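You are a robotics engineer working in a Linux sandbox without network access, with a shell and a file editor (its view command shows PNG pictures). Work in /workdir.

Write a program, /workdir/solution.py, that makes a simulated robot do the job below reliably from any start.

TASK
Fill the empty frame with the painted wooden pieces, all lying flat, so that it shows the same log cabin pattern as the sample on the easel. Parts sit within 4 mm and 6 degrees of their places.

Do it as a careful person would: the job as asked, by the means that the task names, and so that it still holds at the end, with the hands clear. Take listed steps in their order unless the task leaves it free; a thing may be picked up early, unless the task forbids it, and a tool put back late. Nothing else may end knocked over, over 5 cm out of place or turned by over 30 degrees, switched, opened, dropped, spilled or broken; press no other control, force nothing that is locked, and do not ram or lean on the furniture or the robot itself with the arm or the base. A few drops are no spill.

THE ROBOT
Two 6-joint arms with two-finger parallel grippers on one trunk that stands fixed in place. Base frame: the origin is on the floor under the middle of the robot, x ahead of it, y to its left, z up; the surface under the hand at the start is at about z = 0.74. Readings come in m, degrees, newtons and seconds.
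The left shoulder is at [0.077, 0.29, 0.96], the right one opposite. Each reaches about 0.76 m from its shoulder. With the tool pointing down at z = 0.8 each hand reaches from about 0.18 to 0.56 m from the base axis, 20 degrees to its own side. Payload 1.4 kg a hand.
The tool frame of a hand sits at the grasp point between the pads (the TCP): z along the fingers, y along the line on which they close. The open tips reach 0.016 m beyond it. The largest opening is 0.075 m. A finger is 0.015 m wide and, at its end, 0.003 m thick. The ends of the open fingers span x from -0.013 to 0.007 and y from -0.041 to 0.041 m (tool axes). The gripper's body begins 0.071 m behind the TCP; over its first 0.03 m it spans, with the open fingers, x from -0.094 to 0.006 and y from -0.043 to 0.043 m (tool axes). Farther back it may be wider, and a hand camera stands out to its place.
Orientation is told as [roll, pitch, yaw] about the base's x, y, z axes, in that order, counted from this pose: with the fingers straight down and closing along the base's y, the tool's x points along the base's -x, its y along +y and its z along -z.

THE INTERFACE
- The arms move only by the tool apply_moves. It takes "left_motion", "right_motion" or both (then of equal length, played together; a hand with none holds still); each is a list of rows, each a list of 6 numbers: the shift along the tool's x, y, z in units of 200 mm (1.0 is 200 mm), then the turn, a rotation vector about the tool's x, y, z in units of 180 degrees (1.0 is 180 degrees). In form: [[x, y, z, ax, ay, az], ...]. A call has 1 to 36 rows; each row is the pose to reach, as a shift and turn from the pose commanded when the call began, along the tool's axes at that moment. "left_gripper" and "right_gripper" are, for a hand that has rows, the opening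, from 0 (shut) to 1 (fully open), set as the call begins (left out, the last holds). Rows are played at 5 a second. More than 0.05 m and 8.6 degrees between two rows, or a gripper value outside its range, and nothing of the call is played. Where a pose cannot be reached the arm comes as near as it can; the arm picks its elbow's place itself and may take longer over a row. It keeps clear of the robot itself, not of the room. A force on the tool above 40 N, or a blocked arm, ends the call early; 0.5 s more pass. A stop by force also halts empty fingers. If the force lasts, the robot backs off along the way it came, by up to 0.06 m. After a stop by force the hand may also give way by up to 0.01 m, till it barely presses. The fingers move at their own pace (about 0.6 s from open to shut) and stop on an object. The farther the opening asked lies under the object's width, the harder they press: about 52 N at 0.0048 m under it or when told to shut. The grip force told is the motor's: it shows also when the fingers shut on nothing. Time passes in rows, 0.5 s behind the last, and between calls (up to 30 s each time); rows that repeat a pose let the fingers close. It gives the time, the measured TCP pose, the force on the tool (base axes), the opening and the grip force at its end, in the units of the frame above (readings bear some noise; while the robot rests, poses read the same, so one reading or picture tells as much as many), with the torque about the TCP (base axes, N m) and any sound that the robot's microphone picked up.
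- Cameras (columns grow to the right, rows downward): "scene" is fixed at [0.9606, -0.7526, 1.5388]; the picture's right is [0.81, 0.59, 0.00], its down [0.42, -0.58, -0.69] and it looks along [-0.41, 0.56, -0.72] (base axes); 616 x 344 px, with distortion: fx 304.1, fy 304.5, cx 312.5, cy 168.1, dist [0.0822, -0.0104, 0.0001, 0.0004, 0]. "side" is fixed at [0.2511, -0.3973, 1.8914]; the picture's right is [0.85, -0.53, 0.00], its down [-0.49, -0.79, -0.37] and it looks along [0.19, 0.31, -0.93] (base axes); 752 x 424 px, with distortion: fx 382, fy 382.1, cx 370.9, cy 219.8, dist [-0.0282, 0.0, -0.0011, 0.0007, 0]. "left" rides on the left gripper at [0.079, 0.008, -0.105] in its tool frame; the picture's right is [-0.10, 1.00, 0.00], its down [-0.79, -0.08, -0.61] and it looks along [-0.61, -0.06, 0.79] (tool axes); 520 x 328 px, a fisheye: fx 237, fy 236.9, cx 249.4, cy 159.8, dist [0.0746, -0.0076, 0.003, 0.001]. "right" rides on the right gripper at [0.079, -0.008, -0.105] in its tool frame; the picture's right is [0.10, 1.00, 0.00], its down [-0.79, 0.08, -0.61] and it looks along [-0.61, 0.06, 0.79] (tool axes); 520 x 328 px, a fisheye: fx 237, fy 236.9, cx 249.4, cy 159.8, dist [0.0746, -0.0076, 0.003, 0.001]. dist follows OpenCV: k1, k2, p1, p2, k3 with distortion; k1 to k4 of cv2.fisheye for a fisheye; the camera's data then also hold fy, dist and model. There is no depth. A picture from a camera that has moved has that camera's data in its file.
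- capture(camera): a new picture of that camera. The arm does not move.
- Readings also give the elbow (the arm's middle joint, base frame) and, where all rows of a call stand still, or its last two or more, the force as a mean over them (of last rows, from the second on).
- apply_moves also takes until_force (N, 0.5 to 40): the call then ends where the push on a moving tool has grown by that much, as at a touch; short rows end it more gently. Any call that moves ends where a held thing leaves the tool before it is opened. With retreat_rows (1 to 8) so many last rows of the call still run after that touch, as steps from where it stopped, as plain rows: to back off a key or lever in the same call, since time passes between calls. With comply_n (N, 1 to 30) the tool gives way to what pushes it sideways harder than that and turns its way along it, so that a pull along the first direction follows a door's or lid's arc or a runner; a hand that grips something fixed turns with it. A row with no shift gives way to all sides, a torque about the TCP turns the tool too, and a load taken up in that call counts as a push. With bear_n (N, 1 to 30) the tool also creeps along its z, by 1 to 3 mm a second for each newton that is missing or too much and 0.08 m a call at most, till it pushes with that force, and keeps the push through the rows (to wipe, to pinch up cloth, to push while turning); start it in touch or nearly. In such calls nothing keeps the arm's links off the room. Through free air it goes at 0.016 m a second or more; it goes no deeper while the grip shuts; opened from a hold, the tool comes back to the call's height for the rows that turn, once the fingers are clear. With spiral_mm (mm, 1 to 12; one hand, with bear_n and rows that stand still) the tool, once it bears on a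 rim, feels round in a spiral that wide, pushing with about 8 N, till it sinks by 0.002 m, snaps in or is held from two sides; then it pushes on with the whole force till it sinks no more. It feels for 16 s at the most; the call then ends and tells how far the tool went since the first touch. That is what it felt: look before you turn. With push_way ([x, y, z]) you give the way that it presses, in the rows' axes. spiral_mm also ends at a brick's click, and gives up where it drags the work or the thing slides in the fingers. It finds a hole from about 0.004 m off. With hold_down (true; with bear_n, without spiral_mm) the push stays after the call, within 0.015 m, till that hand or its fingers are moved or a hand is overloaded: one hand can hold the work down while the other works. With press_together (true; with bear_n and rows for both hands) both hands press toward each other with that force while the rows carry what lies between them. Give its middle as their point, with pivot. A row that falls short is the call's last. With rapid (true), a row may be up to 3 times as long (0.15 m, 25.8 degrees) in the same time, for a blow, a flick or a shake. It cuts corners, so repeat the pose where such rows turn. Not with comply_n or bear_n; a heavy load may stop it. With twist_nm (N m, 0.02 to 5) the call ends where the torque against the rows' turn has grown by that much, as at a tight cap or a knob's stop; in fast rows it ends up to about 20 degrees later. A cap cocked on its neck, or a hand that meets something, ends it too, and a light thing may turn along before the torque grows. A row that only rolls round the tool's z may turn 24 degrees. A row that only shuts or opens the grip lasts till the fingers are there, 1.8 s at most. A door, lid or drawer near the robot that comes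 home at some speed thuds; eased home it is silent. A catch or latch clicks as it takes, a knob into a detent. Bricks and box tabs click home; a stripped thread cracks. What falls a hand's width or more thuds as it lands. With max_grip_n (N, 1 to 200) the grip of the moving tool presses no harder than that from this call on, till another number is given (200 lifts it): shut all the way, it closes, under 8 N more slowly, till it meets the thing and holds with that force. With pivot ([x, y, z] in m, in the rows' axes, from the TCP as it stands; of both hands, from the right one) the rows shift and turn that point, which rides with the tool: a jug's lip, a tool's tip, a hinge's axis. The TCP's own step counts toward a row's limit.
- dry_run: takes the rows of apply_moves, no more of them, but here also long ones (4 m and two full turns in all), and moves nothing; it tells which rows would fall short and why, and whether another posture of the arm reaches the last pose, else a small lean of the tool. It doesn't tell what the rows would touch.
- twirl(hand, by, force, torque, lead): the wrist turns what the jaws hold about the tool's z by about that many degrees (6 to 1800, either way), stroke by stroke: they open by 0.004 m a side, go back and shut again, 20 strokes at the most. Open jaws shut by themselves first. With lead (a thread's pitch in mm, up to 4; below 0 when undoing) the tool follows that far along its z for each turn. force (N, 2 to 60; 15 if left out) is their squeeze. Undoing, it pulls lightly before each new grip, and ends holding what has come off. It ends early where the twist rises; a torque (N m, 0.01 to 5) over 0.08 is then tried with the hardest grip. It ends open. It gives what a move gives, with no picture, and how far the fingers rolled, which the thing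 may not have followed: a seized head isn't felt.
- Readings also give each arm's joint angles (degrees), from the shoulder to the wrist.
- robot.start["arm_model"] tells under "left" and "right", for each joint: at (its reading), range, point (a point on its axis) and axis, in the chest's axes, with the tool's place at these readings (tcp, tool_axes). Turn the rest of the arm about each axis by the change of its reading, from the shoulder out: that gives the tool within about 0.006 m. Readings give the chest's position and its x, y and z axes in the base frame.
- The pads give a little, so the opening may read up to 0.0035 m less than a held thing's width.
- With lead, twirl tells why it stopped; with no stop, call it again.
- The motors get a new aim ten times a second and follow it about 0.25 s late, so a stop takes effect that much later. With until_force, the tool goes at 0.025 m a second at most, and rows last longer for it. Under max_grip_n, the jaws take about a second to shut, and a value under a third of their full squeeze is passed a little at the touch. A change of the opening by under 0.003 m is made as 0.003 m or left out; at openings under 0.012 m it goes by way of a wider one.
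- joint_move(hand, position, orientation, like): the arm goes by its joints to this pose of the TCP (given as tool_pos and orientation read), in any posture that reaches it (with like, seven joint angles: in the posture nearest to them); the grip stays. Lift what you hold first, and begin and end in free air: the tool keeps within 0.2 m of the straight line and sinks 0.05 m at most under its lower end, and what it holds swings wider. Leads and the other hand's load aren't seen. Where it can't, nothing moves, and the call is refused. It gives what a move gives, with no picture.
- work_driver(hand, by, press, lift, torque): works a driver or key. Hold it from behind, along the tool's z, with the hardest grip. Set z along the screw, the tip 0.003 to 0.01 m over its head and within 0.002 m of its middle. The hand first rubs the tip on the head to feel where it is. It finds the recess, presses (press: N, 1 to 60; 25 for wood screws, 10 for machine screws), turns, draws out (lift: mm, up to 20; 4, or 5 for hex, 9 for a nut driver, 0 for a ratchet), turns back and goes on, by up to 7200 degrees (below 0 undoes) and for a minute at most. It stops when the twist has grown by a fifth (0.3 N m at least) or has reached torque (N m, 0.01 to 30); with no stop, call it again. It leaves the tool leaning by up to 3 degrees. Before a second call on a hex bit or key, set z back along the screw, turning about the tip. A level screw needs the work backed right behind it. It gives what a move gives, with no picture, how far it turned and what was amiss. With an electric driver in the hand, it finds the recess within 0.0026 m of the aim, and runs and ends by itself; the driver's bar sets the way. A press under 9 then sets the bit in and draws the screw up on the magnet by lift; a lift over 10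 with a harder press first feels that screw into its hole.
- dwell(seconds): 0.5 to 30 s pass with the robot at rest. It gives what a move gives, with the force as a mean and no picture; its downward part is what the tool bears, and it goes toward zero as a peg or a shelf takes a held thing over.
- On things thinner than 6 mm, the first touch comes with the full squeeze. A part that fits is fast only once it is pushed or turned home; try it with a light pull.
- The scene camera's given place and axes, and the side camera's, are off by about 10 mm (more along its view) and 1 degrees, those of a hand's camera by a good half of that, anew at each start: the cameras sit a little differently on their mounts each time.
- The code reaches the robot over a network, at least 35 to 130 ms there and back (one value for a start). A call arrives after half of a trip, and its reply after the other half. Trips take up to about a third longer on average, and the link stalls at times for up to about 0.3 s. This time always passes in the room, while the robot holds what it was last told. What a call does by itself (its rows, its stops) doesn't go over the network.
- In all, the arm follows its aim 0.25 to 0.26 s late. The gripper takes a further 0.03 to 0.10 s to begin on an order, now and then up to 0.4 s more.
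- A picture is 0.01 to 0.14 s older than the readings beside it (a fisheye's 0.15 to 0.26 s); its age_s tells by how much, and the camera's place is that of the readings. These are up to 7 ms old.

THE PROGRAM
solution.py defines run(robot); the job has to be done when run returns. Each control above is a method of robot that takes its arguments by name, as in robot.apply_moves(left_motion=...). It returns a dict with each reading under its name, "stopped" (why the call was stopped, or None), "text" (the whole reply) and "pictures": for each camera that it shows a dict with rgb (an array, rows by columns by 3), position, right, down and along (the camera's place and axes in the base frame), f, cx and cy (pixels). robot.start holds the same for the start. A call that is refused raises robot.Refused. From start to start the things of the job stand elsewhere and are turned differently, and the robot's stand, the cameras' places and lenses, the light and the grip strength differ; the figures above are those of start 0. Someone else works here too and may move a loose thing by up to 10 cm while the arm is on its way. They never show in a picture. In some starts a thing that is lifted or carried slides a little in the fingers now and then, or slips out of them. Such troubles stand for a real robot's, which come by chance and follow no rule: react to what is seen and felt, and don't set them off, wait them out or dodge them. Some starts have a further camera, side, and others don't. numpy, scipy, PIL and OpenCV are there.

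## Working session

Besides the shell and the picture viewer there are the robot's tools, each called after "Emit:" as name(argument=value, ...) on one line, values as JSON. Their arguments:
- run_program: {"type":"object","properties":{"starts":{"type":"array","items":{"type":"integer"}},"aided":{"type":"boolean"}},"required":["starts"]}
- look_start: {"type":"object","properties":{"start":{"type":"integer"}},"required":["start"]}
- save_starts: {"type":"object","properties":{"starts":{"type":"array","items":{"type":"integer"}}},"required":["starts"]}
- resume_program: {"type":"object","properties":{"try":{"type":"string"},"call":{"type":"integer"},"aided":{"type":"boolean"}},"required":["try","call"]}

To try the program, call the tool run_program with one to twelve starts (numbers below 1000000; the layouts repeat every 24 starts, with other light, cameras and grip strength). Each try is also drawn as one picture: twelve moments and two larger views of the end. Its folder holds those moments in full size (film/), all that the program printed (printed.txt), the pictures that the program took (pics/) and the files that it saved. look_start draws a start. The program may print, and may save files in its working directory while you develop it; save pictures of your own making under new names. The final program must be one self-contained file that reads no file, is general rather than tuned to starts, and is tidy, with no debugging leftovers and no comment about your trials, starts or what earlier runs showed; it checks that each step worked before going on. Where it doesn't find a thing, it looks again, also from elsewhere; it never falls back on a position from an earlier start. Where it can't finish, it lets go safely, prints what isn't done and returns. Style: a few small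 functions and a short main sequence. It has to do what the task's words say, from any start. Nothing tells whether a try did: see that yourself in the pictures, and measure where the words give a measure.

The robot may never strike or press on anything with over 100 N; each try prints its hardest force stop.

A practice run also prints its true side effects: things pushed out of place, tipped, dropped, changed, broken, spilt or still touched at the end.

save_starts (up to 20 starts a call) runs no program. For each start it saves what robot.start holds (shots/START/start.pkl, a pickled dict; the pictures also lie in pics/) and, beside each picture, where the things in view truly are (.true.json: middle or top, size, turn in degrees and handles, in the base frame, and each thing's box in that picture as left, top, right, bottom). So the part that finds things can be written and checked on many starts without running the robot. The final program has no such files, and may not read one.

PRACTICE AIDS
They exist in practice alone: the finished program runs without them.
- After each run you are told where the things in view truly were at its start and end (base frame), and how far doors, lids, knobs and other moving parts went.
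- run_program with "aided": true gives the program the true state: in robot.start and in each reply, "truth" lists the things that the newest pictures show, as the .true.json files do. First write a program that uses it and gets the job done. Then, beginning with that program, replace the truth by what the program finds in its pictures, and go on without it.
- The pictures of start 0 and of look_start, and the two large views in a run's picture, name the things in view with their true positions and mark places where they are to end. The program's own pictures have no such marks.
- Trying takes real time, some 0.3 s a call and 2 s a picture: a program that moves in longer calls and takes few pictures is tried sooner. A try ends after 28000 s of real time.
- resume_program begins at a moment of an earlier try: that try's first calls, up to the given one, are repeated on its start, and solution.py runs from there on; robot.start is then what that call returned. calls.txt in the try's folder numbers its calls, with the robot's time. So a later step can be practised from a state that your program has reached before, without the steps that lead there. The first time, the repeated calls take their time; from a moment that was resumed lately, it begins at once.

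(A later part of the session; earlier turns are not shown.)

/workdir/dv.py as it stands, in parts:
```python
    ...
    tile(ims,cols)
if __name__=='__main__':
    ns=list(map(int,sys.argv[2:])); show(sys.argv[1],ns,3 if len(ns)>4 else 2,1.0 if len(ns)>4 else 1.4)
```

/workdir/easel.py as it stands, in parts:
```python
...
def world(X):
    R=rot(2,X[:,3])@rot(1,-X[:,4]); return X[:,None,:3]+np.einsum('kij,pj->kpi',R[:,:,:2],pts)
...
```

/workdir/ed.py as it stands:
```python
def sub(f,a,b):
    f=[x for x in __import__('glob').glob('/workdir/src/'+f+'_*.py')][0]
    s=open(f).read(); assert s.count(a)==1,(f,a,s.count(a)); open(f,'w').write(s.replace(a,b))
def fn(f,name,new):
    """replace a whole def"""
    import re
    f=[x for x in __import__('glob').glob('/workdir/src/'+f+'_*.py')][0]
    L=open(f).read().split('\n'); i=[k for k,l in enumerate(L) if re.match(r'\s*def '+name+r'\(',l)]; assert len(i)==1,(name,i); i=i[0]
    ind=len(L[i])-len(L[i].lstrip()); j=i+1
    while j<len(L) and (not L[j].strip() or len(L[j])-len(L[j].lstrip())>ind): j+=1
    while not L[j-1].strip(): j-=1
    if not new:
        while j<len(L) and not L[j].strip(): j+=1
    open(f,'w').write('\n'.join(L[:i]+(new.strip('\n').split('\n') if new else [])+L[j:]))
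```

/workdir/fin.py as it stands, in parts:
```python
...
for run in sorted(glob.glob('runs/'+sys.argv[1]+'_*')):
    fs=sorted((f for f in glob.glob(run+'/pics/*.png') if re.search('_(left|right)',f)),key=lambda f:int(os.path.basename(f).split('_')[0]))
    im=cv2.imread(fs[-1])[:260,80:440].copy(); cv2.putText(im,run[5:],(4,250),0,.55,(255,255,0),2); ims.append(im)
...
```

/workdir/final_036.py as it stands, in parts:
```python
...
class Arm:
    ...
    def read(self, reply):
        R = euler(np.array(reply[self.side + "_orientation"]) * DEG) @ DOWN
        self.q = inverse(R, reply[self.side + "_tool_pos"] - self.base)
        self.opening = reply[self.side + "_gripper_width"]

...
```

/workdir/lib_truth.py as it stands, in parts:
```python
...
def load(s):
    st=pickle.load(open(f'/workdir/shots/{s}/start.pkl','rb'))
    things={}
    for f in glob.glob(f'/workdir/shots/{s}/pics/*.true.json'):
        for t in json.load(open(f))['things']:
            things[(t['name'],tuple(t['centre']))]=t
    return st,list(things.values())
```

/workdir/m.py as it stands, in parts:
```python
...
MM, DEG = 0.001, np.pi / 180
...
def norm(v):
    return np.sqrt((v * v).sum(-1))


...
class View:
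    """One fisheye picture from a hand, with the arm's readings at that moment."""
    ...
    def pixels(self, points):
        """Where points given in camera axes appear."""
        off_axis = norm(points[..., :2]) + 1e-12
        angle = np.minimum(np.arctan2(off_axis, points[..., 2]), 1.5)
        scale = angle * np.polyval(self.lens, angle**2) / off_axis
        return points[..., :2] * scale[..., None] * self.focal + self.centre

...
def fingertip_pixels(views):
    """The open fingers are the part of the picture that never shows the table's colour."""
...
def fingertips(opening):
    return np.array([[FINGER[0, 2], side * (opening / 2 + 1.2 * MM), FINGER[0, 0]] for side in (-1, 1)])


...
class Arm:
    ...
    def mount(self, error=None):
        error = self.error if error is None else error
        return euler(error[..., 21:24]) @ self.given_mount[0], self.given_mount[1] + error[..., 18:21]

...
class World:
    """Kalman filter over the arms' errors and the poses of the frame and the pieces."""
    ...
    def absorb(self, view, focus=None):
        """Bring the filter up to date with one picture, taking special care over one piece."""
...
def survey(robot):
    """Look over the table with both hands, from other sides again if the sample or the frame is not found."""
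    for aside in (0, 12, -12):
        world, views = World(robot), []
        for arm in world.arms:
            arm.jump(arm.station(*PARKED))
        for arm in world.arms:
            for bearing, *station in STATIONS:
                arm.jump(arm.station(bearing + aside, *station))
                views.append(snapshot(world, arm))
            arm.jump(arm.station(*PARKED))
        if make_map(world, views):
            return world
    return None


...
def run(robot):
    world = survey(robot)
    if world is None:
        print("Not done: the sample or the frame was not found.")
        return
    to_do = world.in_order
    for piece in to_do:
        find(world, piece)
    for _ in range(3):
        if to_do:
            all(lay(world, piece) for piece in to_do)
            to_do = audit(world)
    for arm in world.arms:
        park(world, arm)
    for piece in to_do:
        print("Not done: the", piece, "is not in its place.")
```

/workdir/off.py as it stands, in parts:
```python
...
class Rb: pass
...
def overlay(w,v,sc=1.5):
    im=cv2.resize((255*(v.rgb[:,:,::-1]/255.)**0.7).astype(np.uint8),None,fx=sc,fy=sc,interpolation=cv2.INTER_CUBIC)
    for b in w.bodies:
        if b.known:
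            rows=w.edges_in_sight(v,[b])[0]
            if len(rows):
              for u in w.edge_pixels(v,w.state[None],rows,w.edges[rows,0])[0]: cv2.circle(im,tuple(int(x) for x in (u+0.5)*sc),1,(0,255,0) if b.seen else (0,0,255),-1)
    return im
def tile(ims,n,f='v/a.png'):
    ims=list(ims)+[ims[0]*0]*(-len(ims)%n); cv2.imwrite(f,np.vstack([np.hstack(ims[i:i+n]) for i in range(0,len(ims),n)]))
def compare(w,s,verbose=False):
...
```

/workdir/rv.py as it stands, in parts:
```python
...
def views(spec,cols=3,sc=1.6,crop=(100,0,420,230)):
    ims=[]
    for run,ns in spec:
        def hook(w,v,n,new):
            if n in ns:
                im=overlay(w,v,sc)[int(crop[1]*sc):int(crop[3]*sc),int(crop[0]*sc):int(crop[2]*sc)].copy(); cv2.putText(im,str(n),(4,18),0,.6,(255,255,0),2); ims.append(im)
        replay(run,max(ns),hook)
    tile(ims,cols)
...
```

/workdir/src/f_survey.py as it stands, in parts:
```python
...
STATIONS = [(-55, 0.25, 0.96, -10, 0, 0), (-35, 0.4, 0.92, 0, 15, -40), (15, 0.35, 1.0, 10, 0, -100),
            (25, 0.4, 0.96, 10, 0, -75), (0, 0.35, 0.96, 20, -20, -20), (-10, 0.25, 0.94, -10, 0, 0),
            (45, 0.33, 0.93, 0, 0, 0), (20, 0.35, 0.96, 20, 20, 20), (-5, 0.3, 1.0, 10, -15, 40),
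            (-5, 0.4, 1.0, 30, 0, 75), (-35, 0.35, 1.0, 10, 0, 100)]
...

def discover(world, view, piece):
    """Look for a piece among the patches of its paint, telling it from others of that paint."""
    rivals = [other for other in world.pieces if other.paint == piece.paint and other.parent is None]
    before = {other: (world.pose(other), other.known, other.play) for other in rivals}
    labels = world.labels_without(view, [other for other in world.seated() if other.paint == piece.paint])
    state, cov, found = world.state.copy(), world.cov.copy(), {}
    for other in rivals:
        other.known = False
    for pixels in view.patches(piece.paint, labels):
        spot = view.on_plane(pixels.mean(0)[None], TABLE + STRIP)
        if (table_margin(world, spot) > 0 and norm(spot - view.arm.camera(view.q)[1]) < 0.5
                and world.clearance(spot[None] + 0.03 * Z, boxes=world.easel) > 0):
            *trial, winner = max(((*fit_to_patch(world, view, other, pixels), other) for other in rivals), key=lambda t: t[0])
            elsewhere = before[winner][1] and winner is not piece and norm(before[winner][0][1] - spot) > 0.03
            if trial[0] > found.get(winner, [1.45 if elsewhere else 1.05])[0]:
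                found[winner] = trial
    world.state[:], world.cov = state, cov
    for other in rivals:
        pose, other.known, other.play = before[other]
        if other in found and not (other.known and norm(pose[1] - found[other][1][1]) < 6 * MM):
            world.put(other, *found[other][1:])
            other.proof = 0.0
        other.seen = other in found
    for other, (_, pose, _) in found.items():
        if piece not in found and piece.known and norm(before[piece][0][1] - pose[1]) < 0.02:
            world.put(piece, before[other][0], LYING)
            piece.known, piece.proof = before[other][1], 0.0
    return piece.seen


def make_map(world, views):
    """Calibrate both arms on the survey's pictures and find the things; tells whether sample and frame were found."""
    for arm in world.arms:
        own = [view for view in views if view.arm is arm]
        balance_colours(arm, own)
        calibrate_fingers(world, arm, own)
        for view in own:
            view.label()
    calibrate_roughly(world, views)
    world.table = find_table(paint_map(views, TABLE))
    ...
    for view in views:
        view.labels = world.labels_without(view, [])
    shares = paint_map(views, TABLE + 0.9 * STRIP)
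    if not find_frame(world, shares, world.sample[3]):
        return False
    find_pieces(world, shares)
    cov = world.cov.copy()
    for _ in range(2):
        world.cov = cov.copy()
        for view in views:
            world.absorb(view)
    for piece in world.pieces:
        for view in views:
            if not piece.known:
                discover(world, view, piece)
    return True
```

View /workdir/v/a.png

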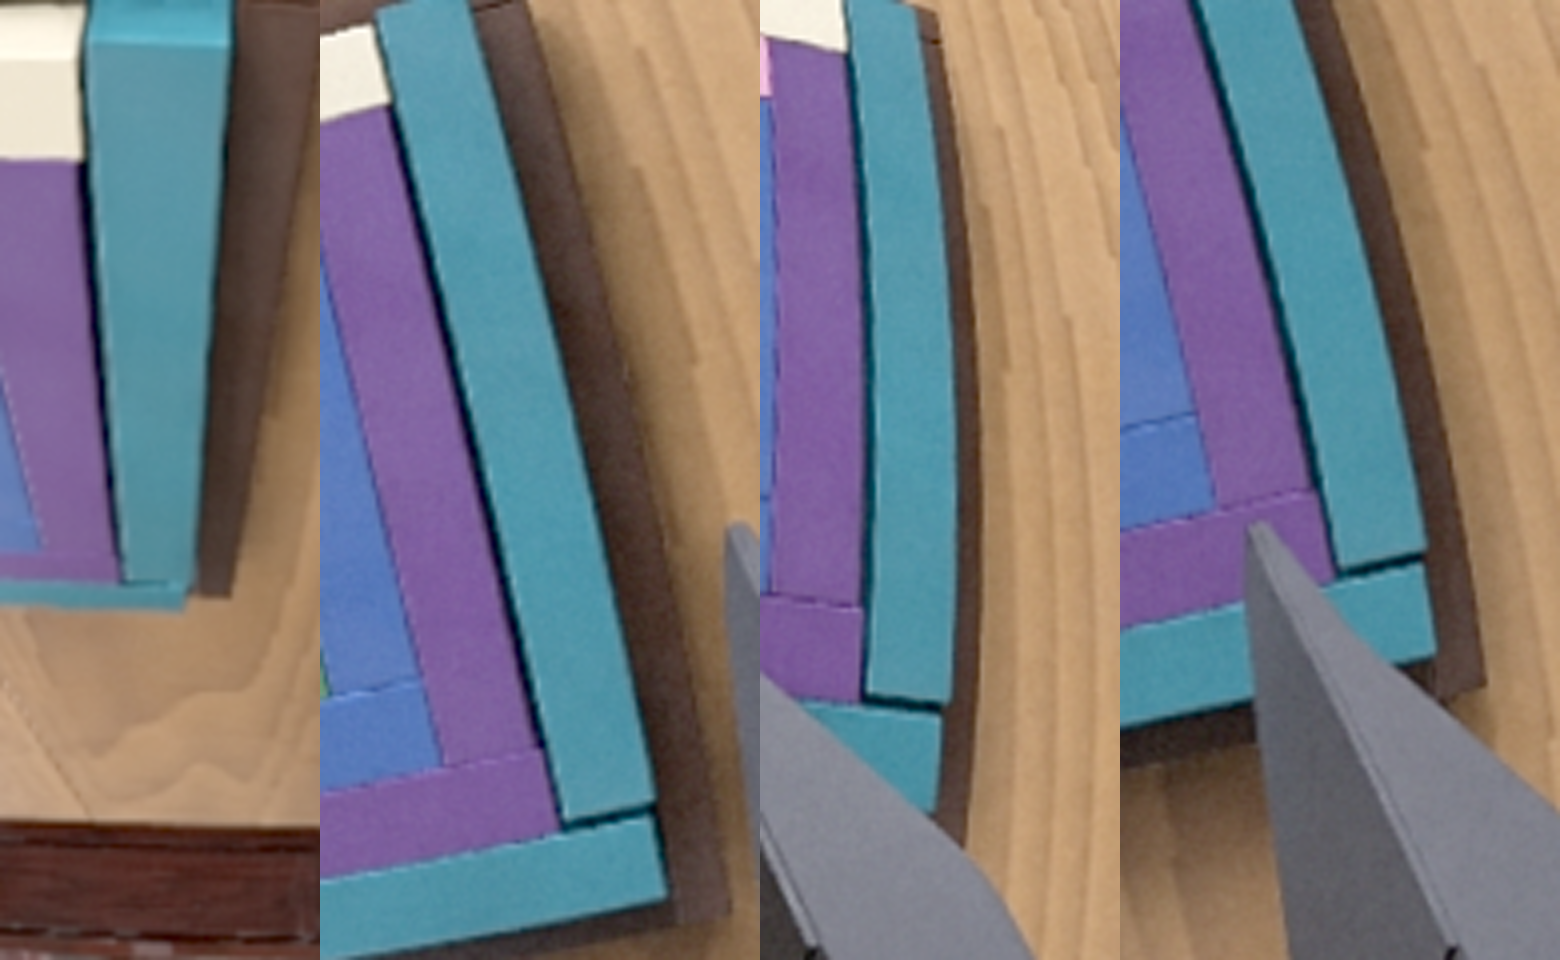

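Emit:
save_starts(starts=[168])

```text
shots/168: start.pkl, pics/000_scene.true.json, pics/000_right.true.json, pics/000_left.true.json, pics/000_side.true.json
```

```bash
cd /workdir && cat lib_truth.py | head -30; cat runs/036_start168/pics/004_right.json 2>/dev/null || ls runs/036_start168/pics | head -30; head -12 runs/036_start168/calls.txt
```

```text
import json,pickle,glob,numpy as np
def load(s):
    st=pickle.load(open(f'/workdir/shots/{s}/start.pkl','rb'))
    things={}
    for f in glob.glob(f'/workdir/shots/{s}/pics/*.true.json'):
        for t in json.load(open(f))['things']:
            things[(t['name'],tuple(t['centre']))]=t
    return st,list(things.values())
{"position": [0.162, -0.4607, 1.0784], "right": [0.7625, 0.647, 0.008], "down": [0.5605, -0.6666, 0.4914], "along": [0.3233, -0.3702, -0.8709], "f": 237.0, "cx": 249.4, "cy": 159.8, "fy": 236.9, "dist": [0.0746, -0.0076, 0.003, 0.001], "model": "fisheye", "age_s": 0.217}1 1.1 s joint_move
2 3.0 s joint_move
3 3.9 s joint_move
4 4.3 s capture
5 5.4 s joint_move
6 5.9 s capture
7 7.3 s joint_move
8 7.7 s capture
9 8.7 s joint_move
10 9.1 s capture
11 10.2 s joint_move
12 10.6 s capture
```

```bash
cd /workdir && export OMP_NUM_THREADS=1 OPENBLAS_NUM_THREADS=1 && cat > u6.py <<'E'
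from dv import *
import re,json,os
def pic(f):
    d=json.load(open(f[:-4]+'.json')); d['rgb']=cv2.imread(f)[:,:,::-1].copy(); return d
def replay_final(run,verbose=False):
    rb=Rb(); rb.start=dict(load(0)[0]); s=int(re.findall(r'\d+',run)[-1])
    if os.path.exists(f'shots/{s}'): rb.start=load(s)[0]
    w=World(rb)
    fs=sorted((f for f in glob.glob(f'runs/{run}/pics/*.png') if re.search('_(left|right)',f)),key=lambda f:int(os.path.basename(f).split('_')[0]))[2:]
    V=[]
    for f in fs[:22]:
        a=w.arms['left' in f]; V.append(View(pic(f),a))
    print([os.path.basename(f) for f in fs[:24]])
    if verbose:
        ab=w.absorb; k=[0]
        def ab2(view,focus=None):
            b4=w.state.copy(); ab(view,focus); k[0]+=1
            J=[(str(b)[:3]+str(int(2000*b.half[0])),round(norm((w.state-b4)[b.index[:2]])/MM)) for b in w.pieces if norm((w.state-b4)[b.index[:2]])>4*MM]
            print(k[0],view.arm.side[0],'frame',w.frame.seen*1,'%.2f'%w.frame.fit,'%.0f'%w.frame.shown,w.state[w.frame.index[:2]]/MM,'seen',sum(b.seen for b in w.pieces),'/',sum(b.shown>4 for b in w.pieces),J)
        w.absorb=ab2
    print(make_map(w,V)); return w,V,fs[22:]
if __name__=='__main__':
    run=sys.argv[1]; w,V,_=replay_final(run,True); s=int(re.findall(r'\d+',run)[-1]); compare(w,s)
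    for a in w.arms: print(a.balance,a.error[:6]/DEG,a.error[12:15]/MM,a.error[15:18]/DEG,a.error[18:21]/MM,a.error[21:]/DEG)
    ims=[]
    for k,v in enumerate(V):
        w.focus=None
        im=overlay(w,v,0.75); cv2.putText(im,str(k+1),(4,18),0,.6,(255,255,0),2); ims.append(im)
    tile(ims,4)
E
python u6.py 036_start168
```

```text
['004_right.png', '007_right.png', '009_right.png', '011_right.png', '013_right.png', '016_right.png', '018_right.png', '020_right.png', '023_right.png', '025_right.png', '027_right.png', '031_left.png', '033_left.png', '035_left.png', '037_left.png', '040_left.png', '042_left.png', '044_left.png', '047_left.png', '049_left.png', '051_left.png', '053_left.png', '059_right.png', '062_right.png']
1 r frame 0 0.00 0 [ 482. -148.] seen 0 / 0 []
2 r frame 0 0.00 0 [ 482. -148.] seen 0 / 0 []
3 r frame 0 0.00 0 [ 482. -148.] seen 0 / 0 []
4 r frame 0 0.00 0 [ 482. -148.] seen 0 / 0 []
5 r frame 0 0.03 1 [ 482. -148.] seen 0 / 0 []
6 r frame 0 0.00 0 [ 482. -148.] seen 0 / 1 []
7 r frame 0 0.00 0 [ 482. -148.] seen 0 / 0 []
8 r frame 0 0.00 0 [ 482. -148.] seen 0 / 0 []
9 r frame 0 0.00 0 [ 482. -148.] seen 0 / 0 []
10 r frame 0 0.00 0 [ 482. -148.] seen 0 / 0 []
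11 r frame 0 0.00 0 [ 482. -148.] seen 0 / 0 []
12 l frame 0 0.00 0 [ 482. -148.] seen 2 / 2 []
13 l frame 0 0.00 0 [ 482. -148.] seen 2 / 2 []
14 l frame 0 0.00 0 [ 482. -148.] seen 5 / 5 [('tea180', 4)]
15 l frame 1 0.82 14 [ 484.17 -154.29] seen 7 / 7 [('tea180', 4)]
16 l frame 0 0.00 0 [ 485.14 -155.03] seen 5 / 5 []
17 l frame 0 0.00 0 [ 485.22 -154.69] seen 4 / 4 []
18 l frame 1 0.71 22 [ 485.07 -155.34] seen 6 / 6 []
19 l frame 0 0.00 0 [ 485.01 -155.46] seen 6 / 6 []
20 l frame 0 0.00 0 [ 484.99 -155.53] seen 5 / 5 []
21 l frame 0 0.00 0 [ 484.97 -155.53] seen 4 / 4 []
22 l frame 0 0.00 0 [ 484.95 -155.52] seen 1 / 1 []
23 r frame 0 0.00 0 [ 484.95 -155.52] seen 0 / 0 []
24 r frame 0 0.00 0 [ 484.95 -155.52] seen 0 / 0 []
25 r frame 0 0.00 0 [ 484.95 -155.52] seen 0 / 0 []
26 r frame 0 0.00 0 [ 484.95 -155.52] seen 0 / 0 []
27 r frame 0 0.10 1 [ 484.95 -155.52] seen 0 / 0 []
28 r frame 0 0.00 0 [ 484.95 -155.52] seen 0 / 1 []
29 r frame 0 0.00 0 [ 484.95 -155.52] seen 0 / 0 []
30 r frame 0 0.00 0 [ 484.95 -155.52] seen 0 / 0 []
31 r frame 0 0.00 0 [ 484.95 -155.52] seen 0 / 0 []
32 r frame 0 0.00 0 [ 484.95 -155.52] seen 0 / 0 []
33 r frame 0 0.00 0 [ 484.95 -155.52] seen 0 / 0 []
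34 l frame 0 0.00 0 [ 484.95 -155.52] seen 2 / 2 []
35 l frame 0 0.00 0 [ 484.95 -155.52] seen 2 / 2 []
36 l frame 0 0.00 0 [ 484.95 -155.52] seen 5 / 5 []
37 l frame 1 0.83 14 [ 485.13 -154.85] seen 7 / 7 []
38 l frame 0 0.00 0 [ 485.76 -155.38] seen 5 / 5 []
39 l frame 0 0.00 0 [ 485.6  -155.27] seen 4 / 4 []
40 l frame 1 0.72 21 [ 485.12 -155.59] seen 6 / 6 []
41 l frame 0 0.00 0 [ 485.07 -155.64] seen 6 / 6 []
42 l frame 0 0.00 0 [ 485.08 -155.69] seen 5 / 5 []
43 l frame 0 0.00 0 [ 485.06 -155.67] seen 4 / 4 []
44 l frame 0 0.00 0 [ 485.04 -155.66] seen 1 / 1 []
True
168 missing ['yellow0.09', 'cream0.162'] ['teal piece of 162 mm'] shift [ 4.82 -4.14] rot -0.70 err med 2.0 max 771.8 frame 0.8 yaw rms 14.61 scale -0.3707 sample [ 0.87 -0.1   0.85] [-3. 68.]
[0.01 0.01 0.01] [-0.  0.  0.  0.  0. -0.] [-0. -0. -0.] [-0.  0. -0.] [-66.23   6.85 -34.6 ] [-0.57 -3.57  2.98]
[0.01 0.01 0.01] [-0.57  1.41 -2.05  0.17  1.75  2.38] [-1.23  3.27 -5.05] [ 0.23 -0.68  0.24] [17.03  0.81 -6.5 ] [-0.03  0.09  0.12]
```

View /workdir/v/a.png

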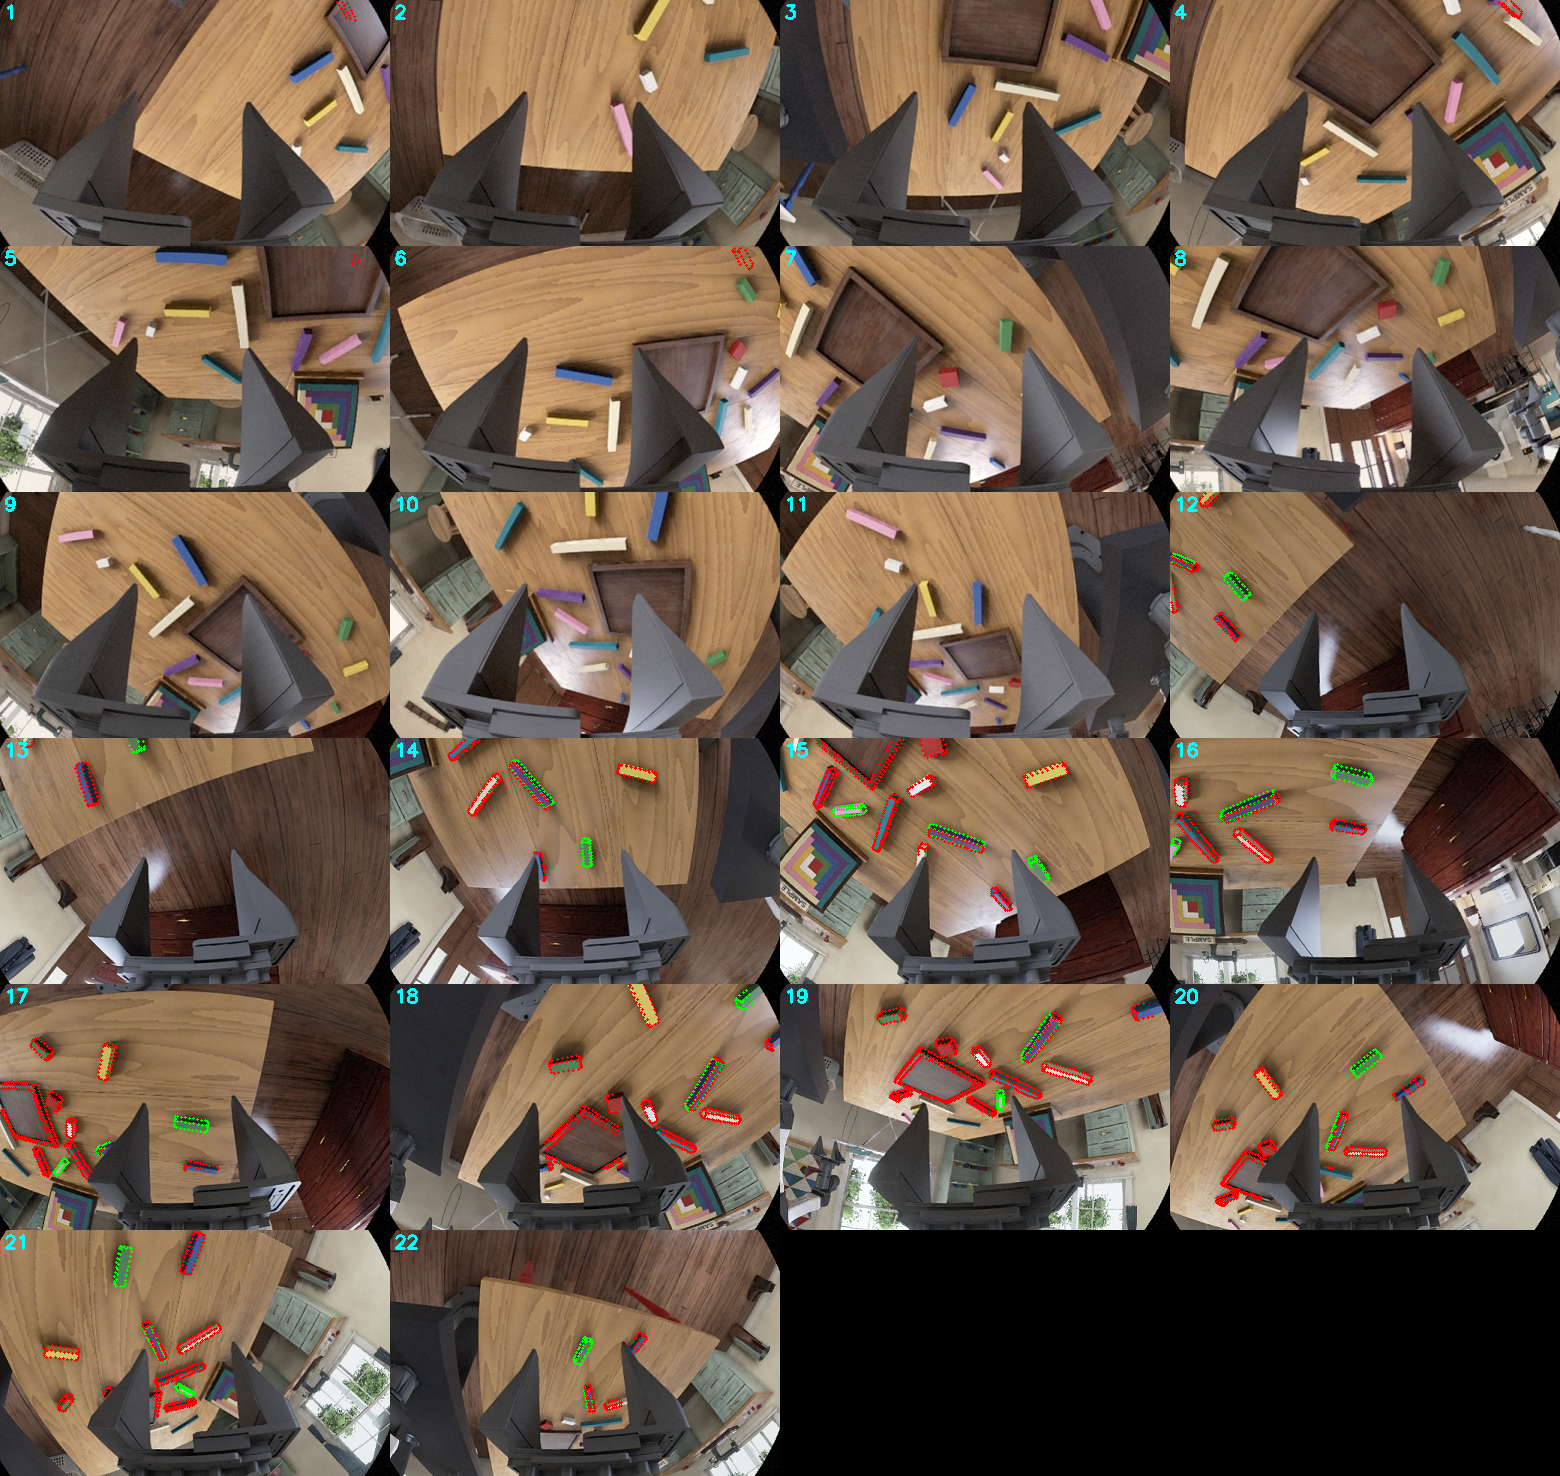

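```bash
cd /workdir && export OMP_NUM_THREADS=1 OPENBLAS_NUM_THREADS=1 && cat > u7.py <<'E'
from u6 import *
run='036_start168'; rb=Rb(); rb.start=load(168)[0]; w=World(rb)
fs=sorted((f for f in glob.glob(f'runs/{run}/pics/*.png') if re.search('_(left|right)',f)),key=lambda f:int(os.path.basename(f).split('_')[0]))[2:24]
ims=[]
for a in w.arms:
    V=[View(pic(f),a) for f in fs if a.side in f]
    warmth = [cv2.GaussianBlur(view.rgb[..., 0].astype(np.float32) - view.rgb[..., 2], (0, 0), 0.7) for view in V]
    warmth = np.percentile(warmth, 80, axis=0)
    grey = np.uint8(warmth < 0.4 * np.percentile(warmth[:100], 80))
    R,p=a.mount(); e=V[0].pixels((fingertips(V[0].opening)-p)@R); t=fingertip_pixels(V); print(a.side,e,t,a.given_mount[1])
    im=V[1].rgb[:,:,::-1].copy(); g=cv2.cvtColor(grey*255,cv2.COLOR_GRAY2BGR)
    for x in (im,g):
        for u in e: cv2.circle(x,tuple(u.round().astype(int).tolist()),4,(0,255,0),1)
        for u in t: cv2.circle(x,tuple(u.round().astype(int).tolist()),4,(0,0,255),1)
    ims+=[im,cv2.cvtColor(np.clip(warmth*2,0,255).astype(np.uint8),cv2.COLOR_GRAY2BGR),g]
tile(ims,3)
E
python u7.py
```

```text
right [[185.37 132.05]
 [311.46 142.53]] [[185.5   0. ]
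 [311.5   0. ]] [ 0.08 -0.01 -0.1 ]
left [[187.41 140.34]
 [312.38 129.9 ]] [[191.5  159.  ]
 [311.21 149.  ]] [ 0.08  0.01 -0.11]
```

View /workdir/v/a.png

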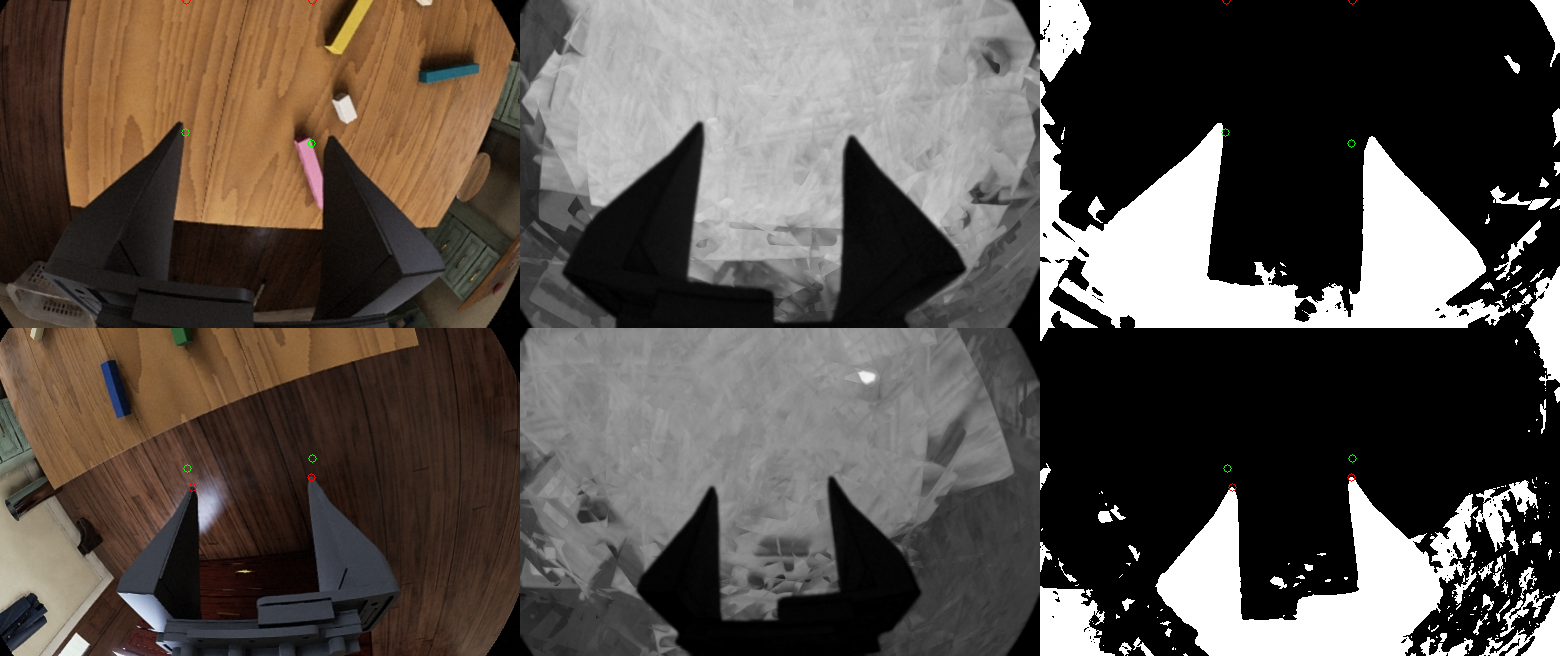

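```bash
cd /workdir && export OMP_NUM_THREADS=1 OPENBLAS_NUM_THREADS=1 && python - <<'E'
from ed import *
fn('c','fingertip_pixels','''
def fingertip_pixels(views):
    """The open fingers are the large parts of the picture that never show the table's colour."""
    warmth = [cv2.GaussianBlur(view.rgb[..., 0].astype(np.float32) - view.rgb[..., 2], (0, 0), 0.7) for view in views]
    warmth = np.percentile(warmth, 80, axis=0)
    patches = cv2.connectedComponents(np.uint8(warmth < 0.4 * np.percentile(warmth[:100], 80)))[1]
    R, p = views[0].arm.mount()
    tips = []
    for expected in views[0].pixels((fingertips(views[0].opening) - p) @ R):
        near = patches * (abs(np.arange(patches.shape[1]) - expected[0]) < 55)
        rows, columns = np.nonzero(near == 1 + np.bincount(near.ravel())[1:].argmax())
        tips.append([columns[rows <= rows.min() + 2].mean(), rows.min()])
    return np.array(tips)
''')
E
cat > u8.py <<'E'
from u6 import *
ns={}; exec(open('final_036.py').read(),ns)
out=[]
for run in sorted(glob.glob('runs/0[23]*')):
    fs=sorted((f for f in glob.glob(f'{run}/pics/*.png') if re.search('_(left|right)',f)),key=lambda f:int(os.path.basename(f).split('_')[0]))[2:24]
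    if len(fs)<22 or sum('left' in f for f in fs)!=11: continue
    rb=Rb(); rb.start=load(0)[0]; w=World(rb)
    for a in w.arms:
        V=[View(pic(f),a) for f in fs if a.side in f]
        R,p=a.mount(); e=V[0].pixels((fingertips(V[0].opening)-p)@R); t=fingertip_pixels(V); o=ns['fingertip_pixels'](V)
        if abs(t-o).max()>0.01: print(run,a.side,t.ravel(),o.ravel())
        out.append((t-e).ravel())
out=np.array(out); print(len(out),out.mean(0),out.std(0),out.min(0),out.max(0))
E
python u8.py; python u6.py 036_start168 | tail -48
```

```text
runs/036_start168 right [178.63 123.   331.73 136.  ] [187.5   0.  313.5   0. ]
72 [-5.44 -1.52  0.4  -1.72] [8.26 5.91 7.81 6.18] [-27.82 -10.94 -14.14 -13.5 ] [10.18 18.06 20.59 18.5 ]
1 r frame 0 0.00 0 [ 467. -160.] seen 2 / 2 []
2 r frame 0 0.00 0 [ 467. -160.] seen 4 / 4 [('tea162', 7)]
3 r frame 1 0.91 21 [ 466.92 -160.23] seen 5 / 5 [('pin108', 6)]
4 r frame 1 0.90 33 [ 466.69 -161.1 ] seen 7 / 7 [('whi54', 6), ('cre144', 5)]
5 r frame 1 0.88 19 [ 466.62 -160.6 ] seen 8 / 8 []
6 r frame 1 0.85 21 [ 466.88 -160.79] seen 6 / 6 [('gre54', 5)]
7 r frame 1 0.93 40 [ 466.7  -161.07] seen 6 / 6 [('pur126', 4)]
8 r frame 1 0.90 29 [ 466.7  -161.13] seen 7 / 7 []
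9 r frame 1 0.79 30 [ 466.7  -161.16] seen 6 / 6 []
10 r frame 1 0.84 37 [ 466.69 -161.25] seen 5 / 5 []
11 r frame 0 0.00 0 [ 466.7 -161.3] seen 5 / 5 []
12 l frame 0 0.00 0 [ 466.7 -161.3] seen 2 / 2 []
13 l frame 0 0.00 0 [ 466.7 -161.3] seen 2 / 2 []
14 l frame 0 0.00 0 [ 466.71 -161.37] seen 5 / 5 [('gre72', 4), ('yel72', 5)]
15 l frame 1 0.80 14 [ 466.76 -161.33] seen 7 / 7 []
16 l frame 0 0.00 0 [ 466.75 -161.36] seen 5 / 5 []
17 l frame 0 0.00 0 [ 466.74 -161.4 ] seen 4 / 4 []
18 l frame 1 0.72 22 [ 466.73 -161.38] seen 6 / 6 []
19 l frame 0 0.00 0 [ 466.73 -161.38] seen 6 / 6 []
20 l frame 0 0.00 0 [ 466.73 -161.39] seen 5 / 5 []
21 l frame 0 0.00 0 [ 466.73 -161.38] seen 4 / 4 []
22 l frame 0 0.00 0 [ 466.74 -161.38] seen 1 / 1 []
23 r frame 0 0.00 0 [ 466.74 -161.38] seen 3 / 3 []
24 r frame 0 0.00 0 [ 466.74 -161.38] seen 4 / 4 []
25 r frame 1 0.91 21 [ 466.94 -161.41] seen 5 / 5 []
26 r frame 1 0.91 33 [ 466.97 -161.59] seen 5 / 5 []
27 r frame 1 0.89 19 [ 466.85 -161.28] seen 8 / 8 []
28 r frame 1 0.85 20 [ 466.77 -161.26] seen 6 / 6 []
29 r frame 1 0.93 40 [ 466.7  -161.25] seen 6 / 6 []
30 r frame 1 0.90 28 [ 466.75 -161.27] seen 6 / 6 []
31 r frame 1 0.80 30 [ 466.76 -161.31] seen 6 / 6 []
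32 r frame 1 0.84 37 [ 466.78 -161.41] seen 5 / 5 []
33 r frame 0 0.00 0 [ 466.78 -161.44] seen 5 / 5 []
34 l frame 0 0.00 0 [ 466.78 -161.44] seen 2 / 2 []
35 l frame 0 0.00 0 [ 466.78 -161.44] seen 2 / 2 []
36 l frame 0 0.00 0 [ 466.64 -161.51] seen 5 / 5 []
37 l frame 1 0.81 14 [ 466.88 -161.25] seen 7 / 7 []
38 l frame 0 0.00 0 [ 466.87 -161.23] seen 5 / 5 []
39 l frame 0 0.00 0 [ 466.84 -161.32] seen 4 / 4 []
40 l frame 1 0.72 21 [ 466.84 -161.34] seen 6 / 6 []
41 l frame 0 0.00 0 [ 466.83 -161.37] seen 6 / 6 []
42 l frame 0 0.00 0 [ 466.82 -161.39] seen 5 / 5 []
43 l frame 0 0.00 0 [ 466.82 -161.39] seen 4 / 4 []
44 l frame 0 0.00 0 [ 466.82 -161.39] seen 1 / 1 []
True
168 missing [] [] shift [-13.47 -11.42] rot -1.85 err med 1.1 max 3.3 frame 0.1 yaw rms 0.40 scale 0.0045 sample [ 0.85 -0.11  0.85] [-10.  60.]
[0.01 0.01 0.01] [-1.8   0.97 -0.69  3.81 -1.55  5.16] [-7.2  -4.51 -6.61] [-0.21 -0.73 -0.22] [-13.49  -1.58  13.61] [ 0.29 -0.49 -0.29]
[0.01 0.01 0.01] [-1.56  1.28 -2.15  0.3   1.74  2.36] [-10.26   7.29  -5.5 ] [ 0.18 -0.56  0.04] [17.22  0.81 -6.66] [-0.04  0.08  0.13]
```

```bash
cd /workdir && export OMP_NUM_THREADS=1 OPENBLAS_NUM_THREADS=1 && python - <<'E'
from ed import *
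sub('f','''    """Calibrate both arms on the survey's pictures and find the things; tells whether sample and frame were found."""''',
'''    """Calibrate both arms on the survey's pictures and find the things; tells whether the pictures of both bear that out."""''')
sub('f','''        world.cov = cov.copy()
        for view in views:
            world.absorb(view)
''','''        world.cov, sightings = cov.copy(), dict.fromkeys(world.arms, 0)
        for view in views:
            world.absorb(view)
            sightings[view.arm] += sum(piece.seen for piece in world.pieces)
''')
sub('f','''                discover(world, view, piece)
    return True
''','''                discover(world, view, piece)
    return min(sightings.values()) > 2 * len(STATIONS)
''')
sub('h','''from other sides again if the sample or the frame is not found."""''','''from other sides again if the things are not made out."""''')
sub('h','''"Not done: the sample or the frame was not found."''','''"Not done: the sample, the frame or the pieces were not found."''')
E
ls -d runs/*/dbg/map.pkl | wc -l; cat > u9.py <<'E'
from u6 import *
E_=[]
for f in sorted(glob.glob('runs/0[23]*/dbg/map.pkl')):
    M=pickle.load(open(f,'rb')); s=M['snap']['state']; E_+= [s[:24],s[24:48]]
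E_=np.array(E_); u=np.r_[[DEG]*12,[MM]*3,[DEG]*3,[MM]*3,[DEG]*3]
print(len(E_)); print((E_.mean(0)/u).round(1)); print((E_.std(0)/u).round(1)); print((abs(E_).max(0)/u).round(1))
E
python u9.py
```

```text
73
116
[-0.1  0.7 -1.3  1.7 -0.2  0.4 -0.   0.   0.   0.   0.  -0.  -4.1  0.4 -8.3  0.1 -0.8 -0.   0.7  0.8 -3.4 -0.  -0.2 -0.2]
[0.9 0.6 0.7 2.3 1.5 2.4 0.  0.  0.  0.  0.1 0.  3.4 4.2 3.7 0.2 0.3 0.2 5.7 3.9 6.6 0.3 0.4 0.4]
[ 2.7  2.3  2.5  6.7  3.6  6.7  0.1  0.1  0.2  0.2  0.1  0.1 10.9 16.  15.3  0.7  1.5  1.5 16.6 11.3 17.3  1.   1.1  1.4]
```

```bash
cd /workdir && ls && wc -l src/*.py && cat build.sh && diff <(cat src/[a-h]_*.py) final_036.py | head -120
```

```text
D.pkl
a2.py
a3.py
a4.py
all_truth.txt
blind.py
build.sh
cal0.py
cal1.py
cal2.py
cal3.py
cal4.py
cal_005_start0_right.pkl
cal_005_start24_right.pkl
cal_005_start48_right.pkl
cal_006_start0_left.pkl
cal_006_start0_right.pkl
cal_006_start24_left.pkl
cal_006_start24_right.pkl
dev_tail.py
dv.py
e1.py
e2.py
easel.py
easels.pkl
ed.py
ev.sh
fin.py
final_036.py
fr1.py
fr2.py
g1.py
g2.py
id.pkl
kin.py
layouts.pkl
len0.pkl
len1.pkl
lg.sh
lib_truth.py
m.py
m1.txt
m2.txt
mk.sh
mock.py
off.py
pics
plot.py
q1.py
q2.py
r1.txt
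r2.txt
reach.py
rp.py
runs
rv.py
seats.pkl
shots
solution.py
src
src_bak_ctx5
src_bak_ctx6
src_bak_ctx7
src_bak_r030
src_bak_r032
src_bak_r033
src_bak_r034
src_bak_r035
src_old1
st.py
start0
surv.py
t1.py
t10.py
t11.py
t12.py
t13.py
t14.py
t15.py
t16.py
t17.py
t2.py
t26.py
t27.py
t28.py
t29.py
t3.py
t30.py
t4.py
t5.py
t6.py
t7.py
t8.py
t9.py
teal.py
tri.py
tri2.py
u1.py
u2.py
u3.py
u4.py
u5.py
u6.py
u7.py
u8.py
u9.py
v
vis0.py
x1.py
x2.py
x3.py
x4.py
x5.py
zoom.py
  126 src/a_base.py
  106 src/b_things.py
  119 src/c_view.py
  150 src/d_arm.py
  333 src/e_world.py
  222 src/f_survey.py
  246 src/g_plan.py
  423 src/h_act.py
 1725 total
#!/bin/bash
cd /workdir; cat src/[a-y]_*.py > solution.py; [ "$1" = final ] || cat dev_tail.py $1 >> solution.py; python -c "import ast;ast.parse(open('solution.py').read())"
335c335
<     """The open fingers are the large parts of the picture that never show the table's colour."""
---
>     """The open fingers are the part of the picture that never shows the table's colour."""
338c338,340
<     patches = cv2.connectedComponents(np.uint8(warmth < 0.4 * np.percentile(warmth[:100], 80)))[1]
---
>     grey = np.uint8(warmth < 0.4 * np.percentile(warmth[:100], 80))
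>     patches = cv2.connectedComponents(grey)[1]
>     hand = np.argwhere(patches == patches[-15, patches.shape[1] // 2])[:, ::-1]
342,344c344,346
<         near = patches * (abs(np.arange(patches.shape[1]) - expected[0]) < 55)
<         rows, columns = np.nonzero(near == 1 + np.bincount(near.ravel())[1:].argmax())
<         tips.append([columns[rows <= rows.min() + 2].mean(), rows.min()])
---
>         finger = hand[abs(hand[:, 0] - expected[0]) < 55]
>         top = finger[:, 1].min()
>         tips.append([finger[finger[:, 1] <= top + 2, 0].mean(), top])
1025c1027
<     """Calibrate both arms on the survey's pictures and find the things; tells whether the pictures of both bear that out."""
---
>     """Calibrate both arms on the survey's pictures and find the things; tells whether sample and frame were found."""
1046c1048
<         world.cov, sightings = cov.copy(), dict.fromkeys(world.arms, 0)
---
>         world.cov = cov.copy()
1049d1050
<             sightings[view.arm] += sum(piece.seen for piece in world.pieces)
1054c1055
<     return min(sightings.values()) > 2 * len(STATIONS)
---
>     return True
1425c1426
<     """Look over the table with both hands, from other sides again if the things are not made out."""
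---
>     """Look over the table with both hands, from other sides again if the sample or the frame is not found."""
1713c1714
<         print("Not done: the sample, the frame or the pieces were not found.")
---
>         print("Not done: the sample or the frame was not found.")
```

```bash
cd /workdir && cat u6.py && cat u5.py && cat u3.py
```

```text
from dv import *
import re,json,os
def pic(f):
    d=json.load(open(f[:-4]+'.json')); d['rgb']=cv2.imread(f)[:,:,::-1].copy(); return d
def replay_final(run,verbose=False):
    rb=Rb(); rb.start=dict(load(0)[0]); s=int(re.findall(r'\d+',run)[-1])
    if os.path.exists(f'shots/{s}'): rb.start=load(s)[0]
    w=World(rb)
    fs=sorted((f for f in glob.glob(f'runs/{run}/pics/*.png') if re.search('_(left|right)',f)),key=lambda f:int(os.path.basename(f).split('_')[0]))[2:]
    V=[]
    for f in fs[:22]:
        a=w.arms['left' in f]; V.append(View(pic(f),a))
    print([os.path.basename(f) for f in fs[:24]])
    if verbose:
        ab=w.absorb; k=[0]
        def ab2(view,focus=None):
            b4=w.state.copy(); ab(view,focus); k[0]+=1
            J=[(str(b)[:3]+str(int(2000*b.half[0])),round(norm((w.state-b4)[b.index[:2]])/MM)) for b in w.pieces if norm((w.state-b4)[b.index[:2]])>4*MM]
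            print(k[0],view.arm.side[0],'frame',w.frame.seen*1,'%.2f'%w.frame.fit,'%.0f'%w.frame.shown,w.state[w.frame.index[:2]]/MM,'seen',sum(b.seen for b in w.pieces),'/',sum(b.shown>4 for b in w.pieces),J)
        w.absorb=ab2
    print(make_map(w,V)); return w,V,fs[22:]
if __name__=='__main__':
    run=sys.argv[1]; w,V,_=replay_final(run,True); s=int(re.findall(r'\d+',run)[-1]); compare(w,s)
    for a in w.arms: print(a.balance,a.error[:6]/DEG,a.error[12:15]/MM,a.error[15:18]/DEG,a.error[18:21]/MM,a.error[21:]/DEG)
    ims=[]
    for k,v in enumerate(V):
        w.focus=None
        im=overlay(w,v,0.75); cv2.putText(im,str(k+1),(4,18),0,.6,(255,255,0),2); ims.append(im)
    tile(ims,4)
from u3 import *
for run in sys.argv[1:]:
    run=run.split('/')[-1]
    try:
        w,V=replay(run); s=int(re.findall(r'\d+',run)[-1]); compare(w,s)
    except Exception as e: print(run,'ERR',repr(e))
    sys.stdout.flush()
from dv import *
import re
def replay(run,verbose=False):
    M=pickle.load(open(f'runs/{run}/dbg/map.pkl','rb')); rb=Rb(); rb.start=load(0)[0]; w=World(rb)
    for a,g in zip(w.arms,M['mounts']): a.given_mount=g
    V=[]
    for side,q,op,png,lens in M['views']:
        v=View.__new__(View); v.arm=w.arms[side=='left']; v.q=q; v.opening=op; v.rgb=cv2.imdecode(png,1); v.size=np.array(v.rgb.shape[1::-1]); v.focal,v.centre,v.lens=lens; V.append(v)
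    if verbose:
        ab=w.absorb; k=[0]
        def ab2(view,focus=None):
            b4=w.state.copy(); ab(view,focus); k[0]+=1
            J=[(str(b)[:3]+str(int(2000*b.half[0])),round(norm((w.state-b4)[b.index[:2]])/MM)) for b in w.pieces if norm((w.state-b4)[b.index[:2]])>4*MM]
            print(k[0],view.arm.side[0],'frame',w.frame.seen*1,'%.2f'%w.frame.fit,'%.0f'%w.frame.shown,w.state[w.frame.index[:2]]/MM,'seen',sum(b.seen for b in w.pieces),'/',sum(b.shown>4 for b in w.pieces),J)
        w.absorb=ab2
    make_map(w,V); return w,V
if __name__=='__main__':
    run=sys.argv[1]; w,V=replay(run,True); s=int(re.findall(r'\d+',run)[-1]); compare(w,s)
    for a in w.arms: print(a.error[:6]/DEG,a.error[12:15]/MM,a.error[15:18]/DEG,a.error[18:21]/MM,a.error[21:]/DEG)
    ims=[]
    for k,v in enumerate(V):
        w.focus=None
        im=overlay(w,v,0.75); cv2.putText(im,str(k+1),(4,18),0,.6,(255,255,0),2); ims.append(im)
    tile(ims,4)
```

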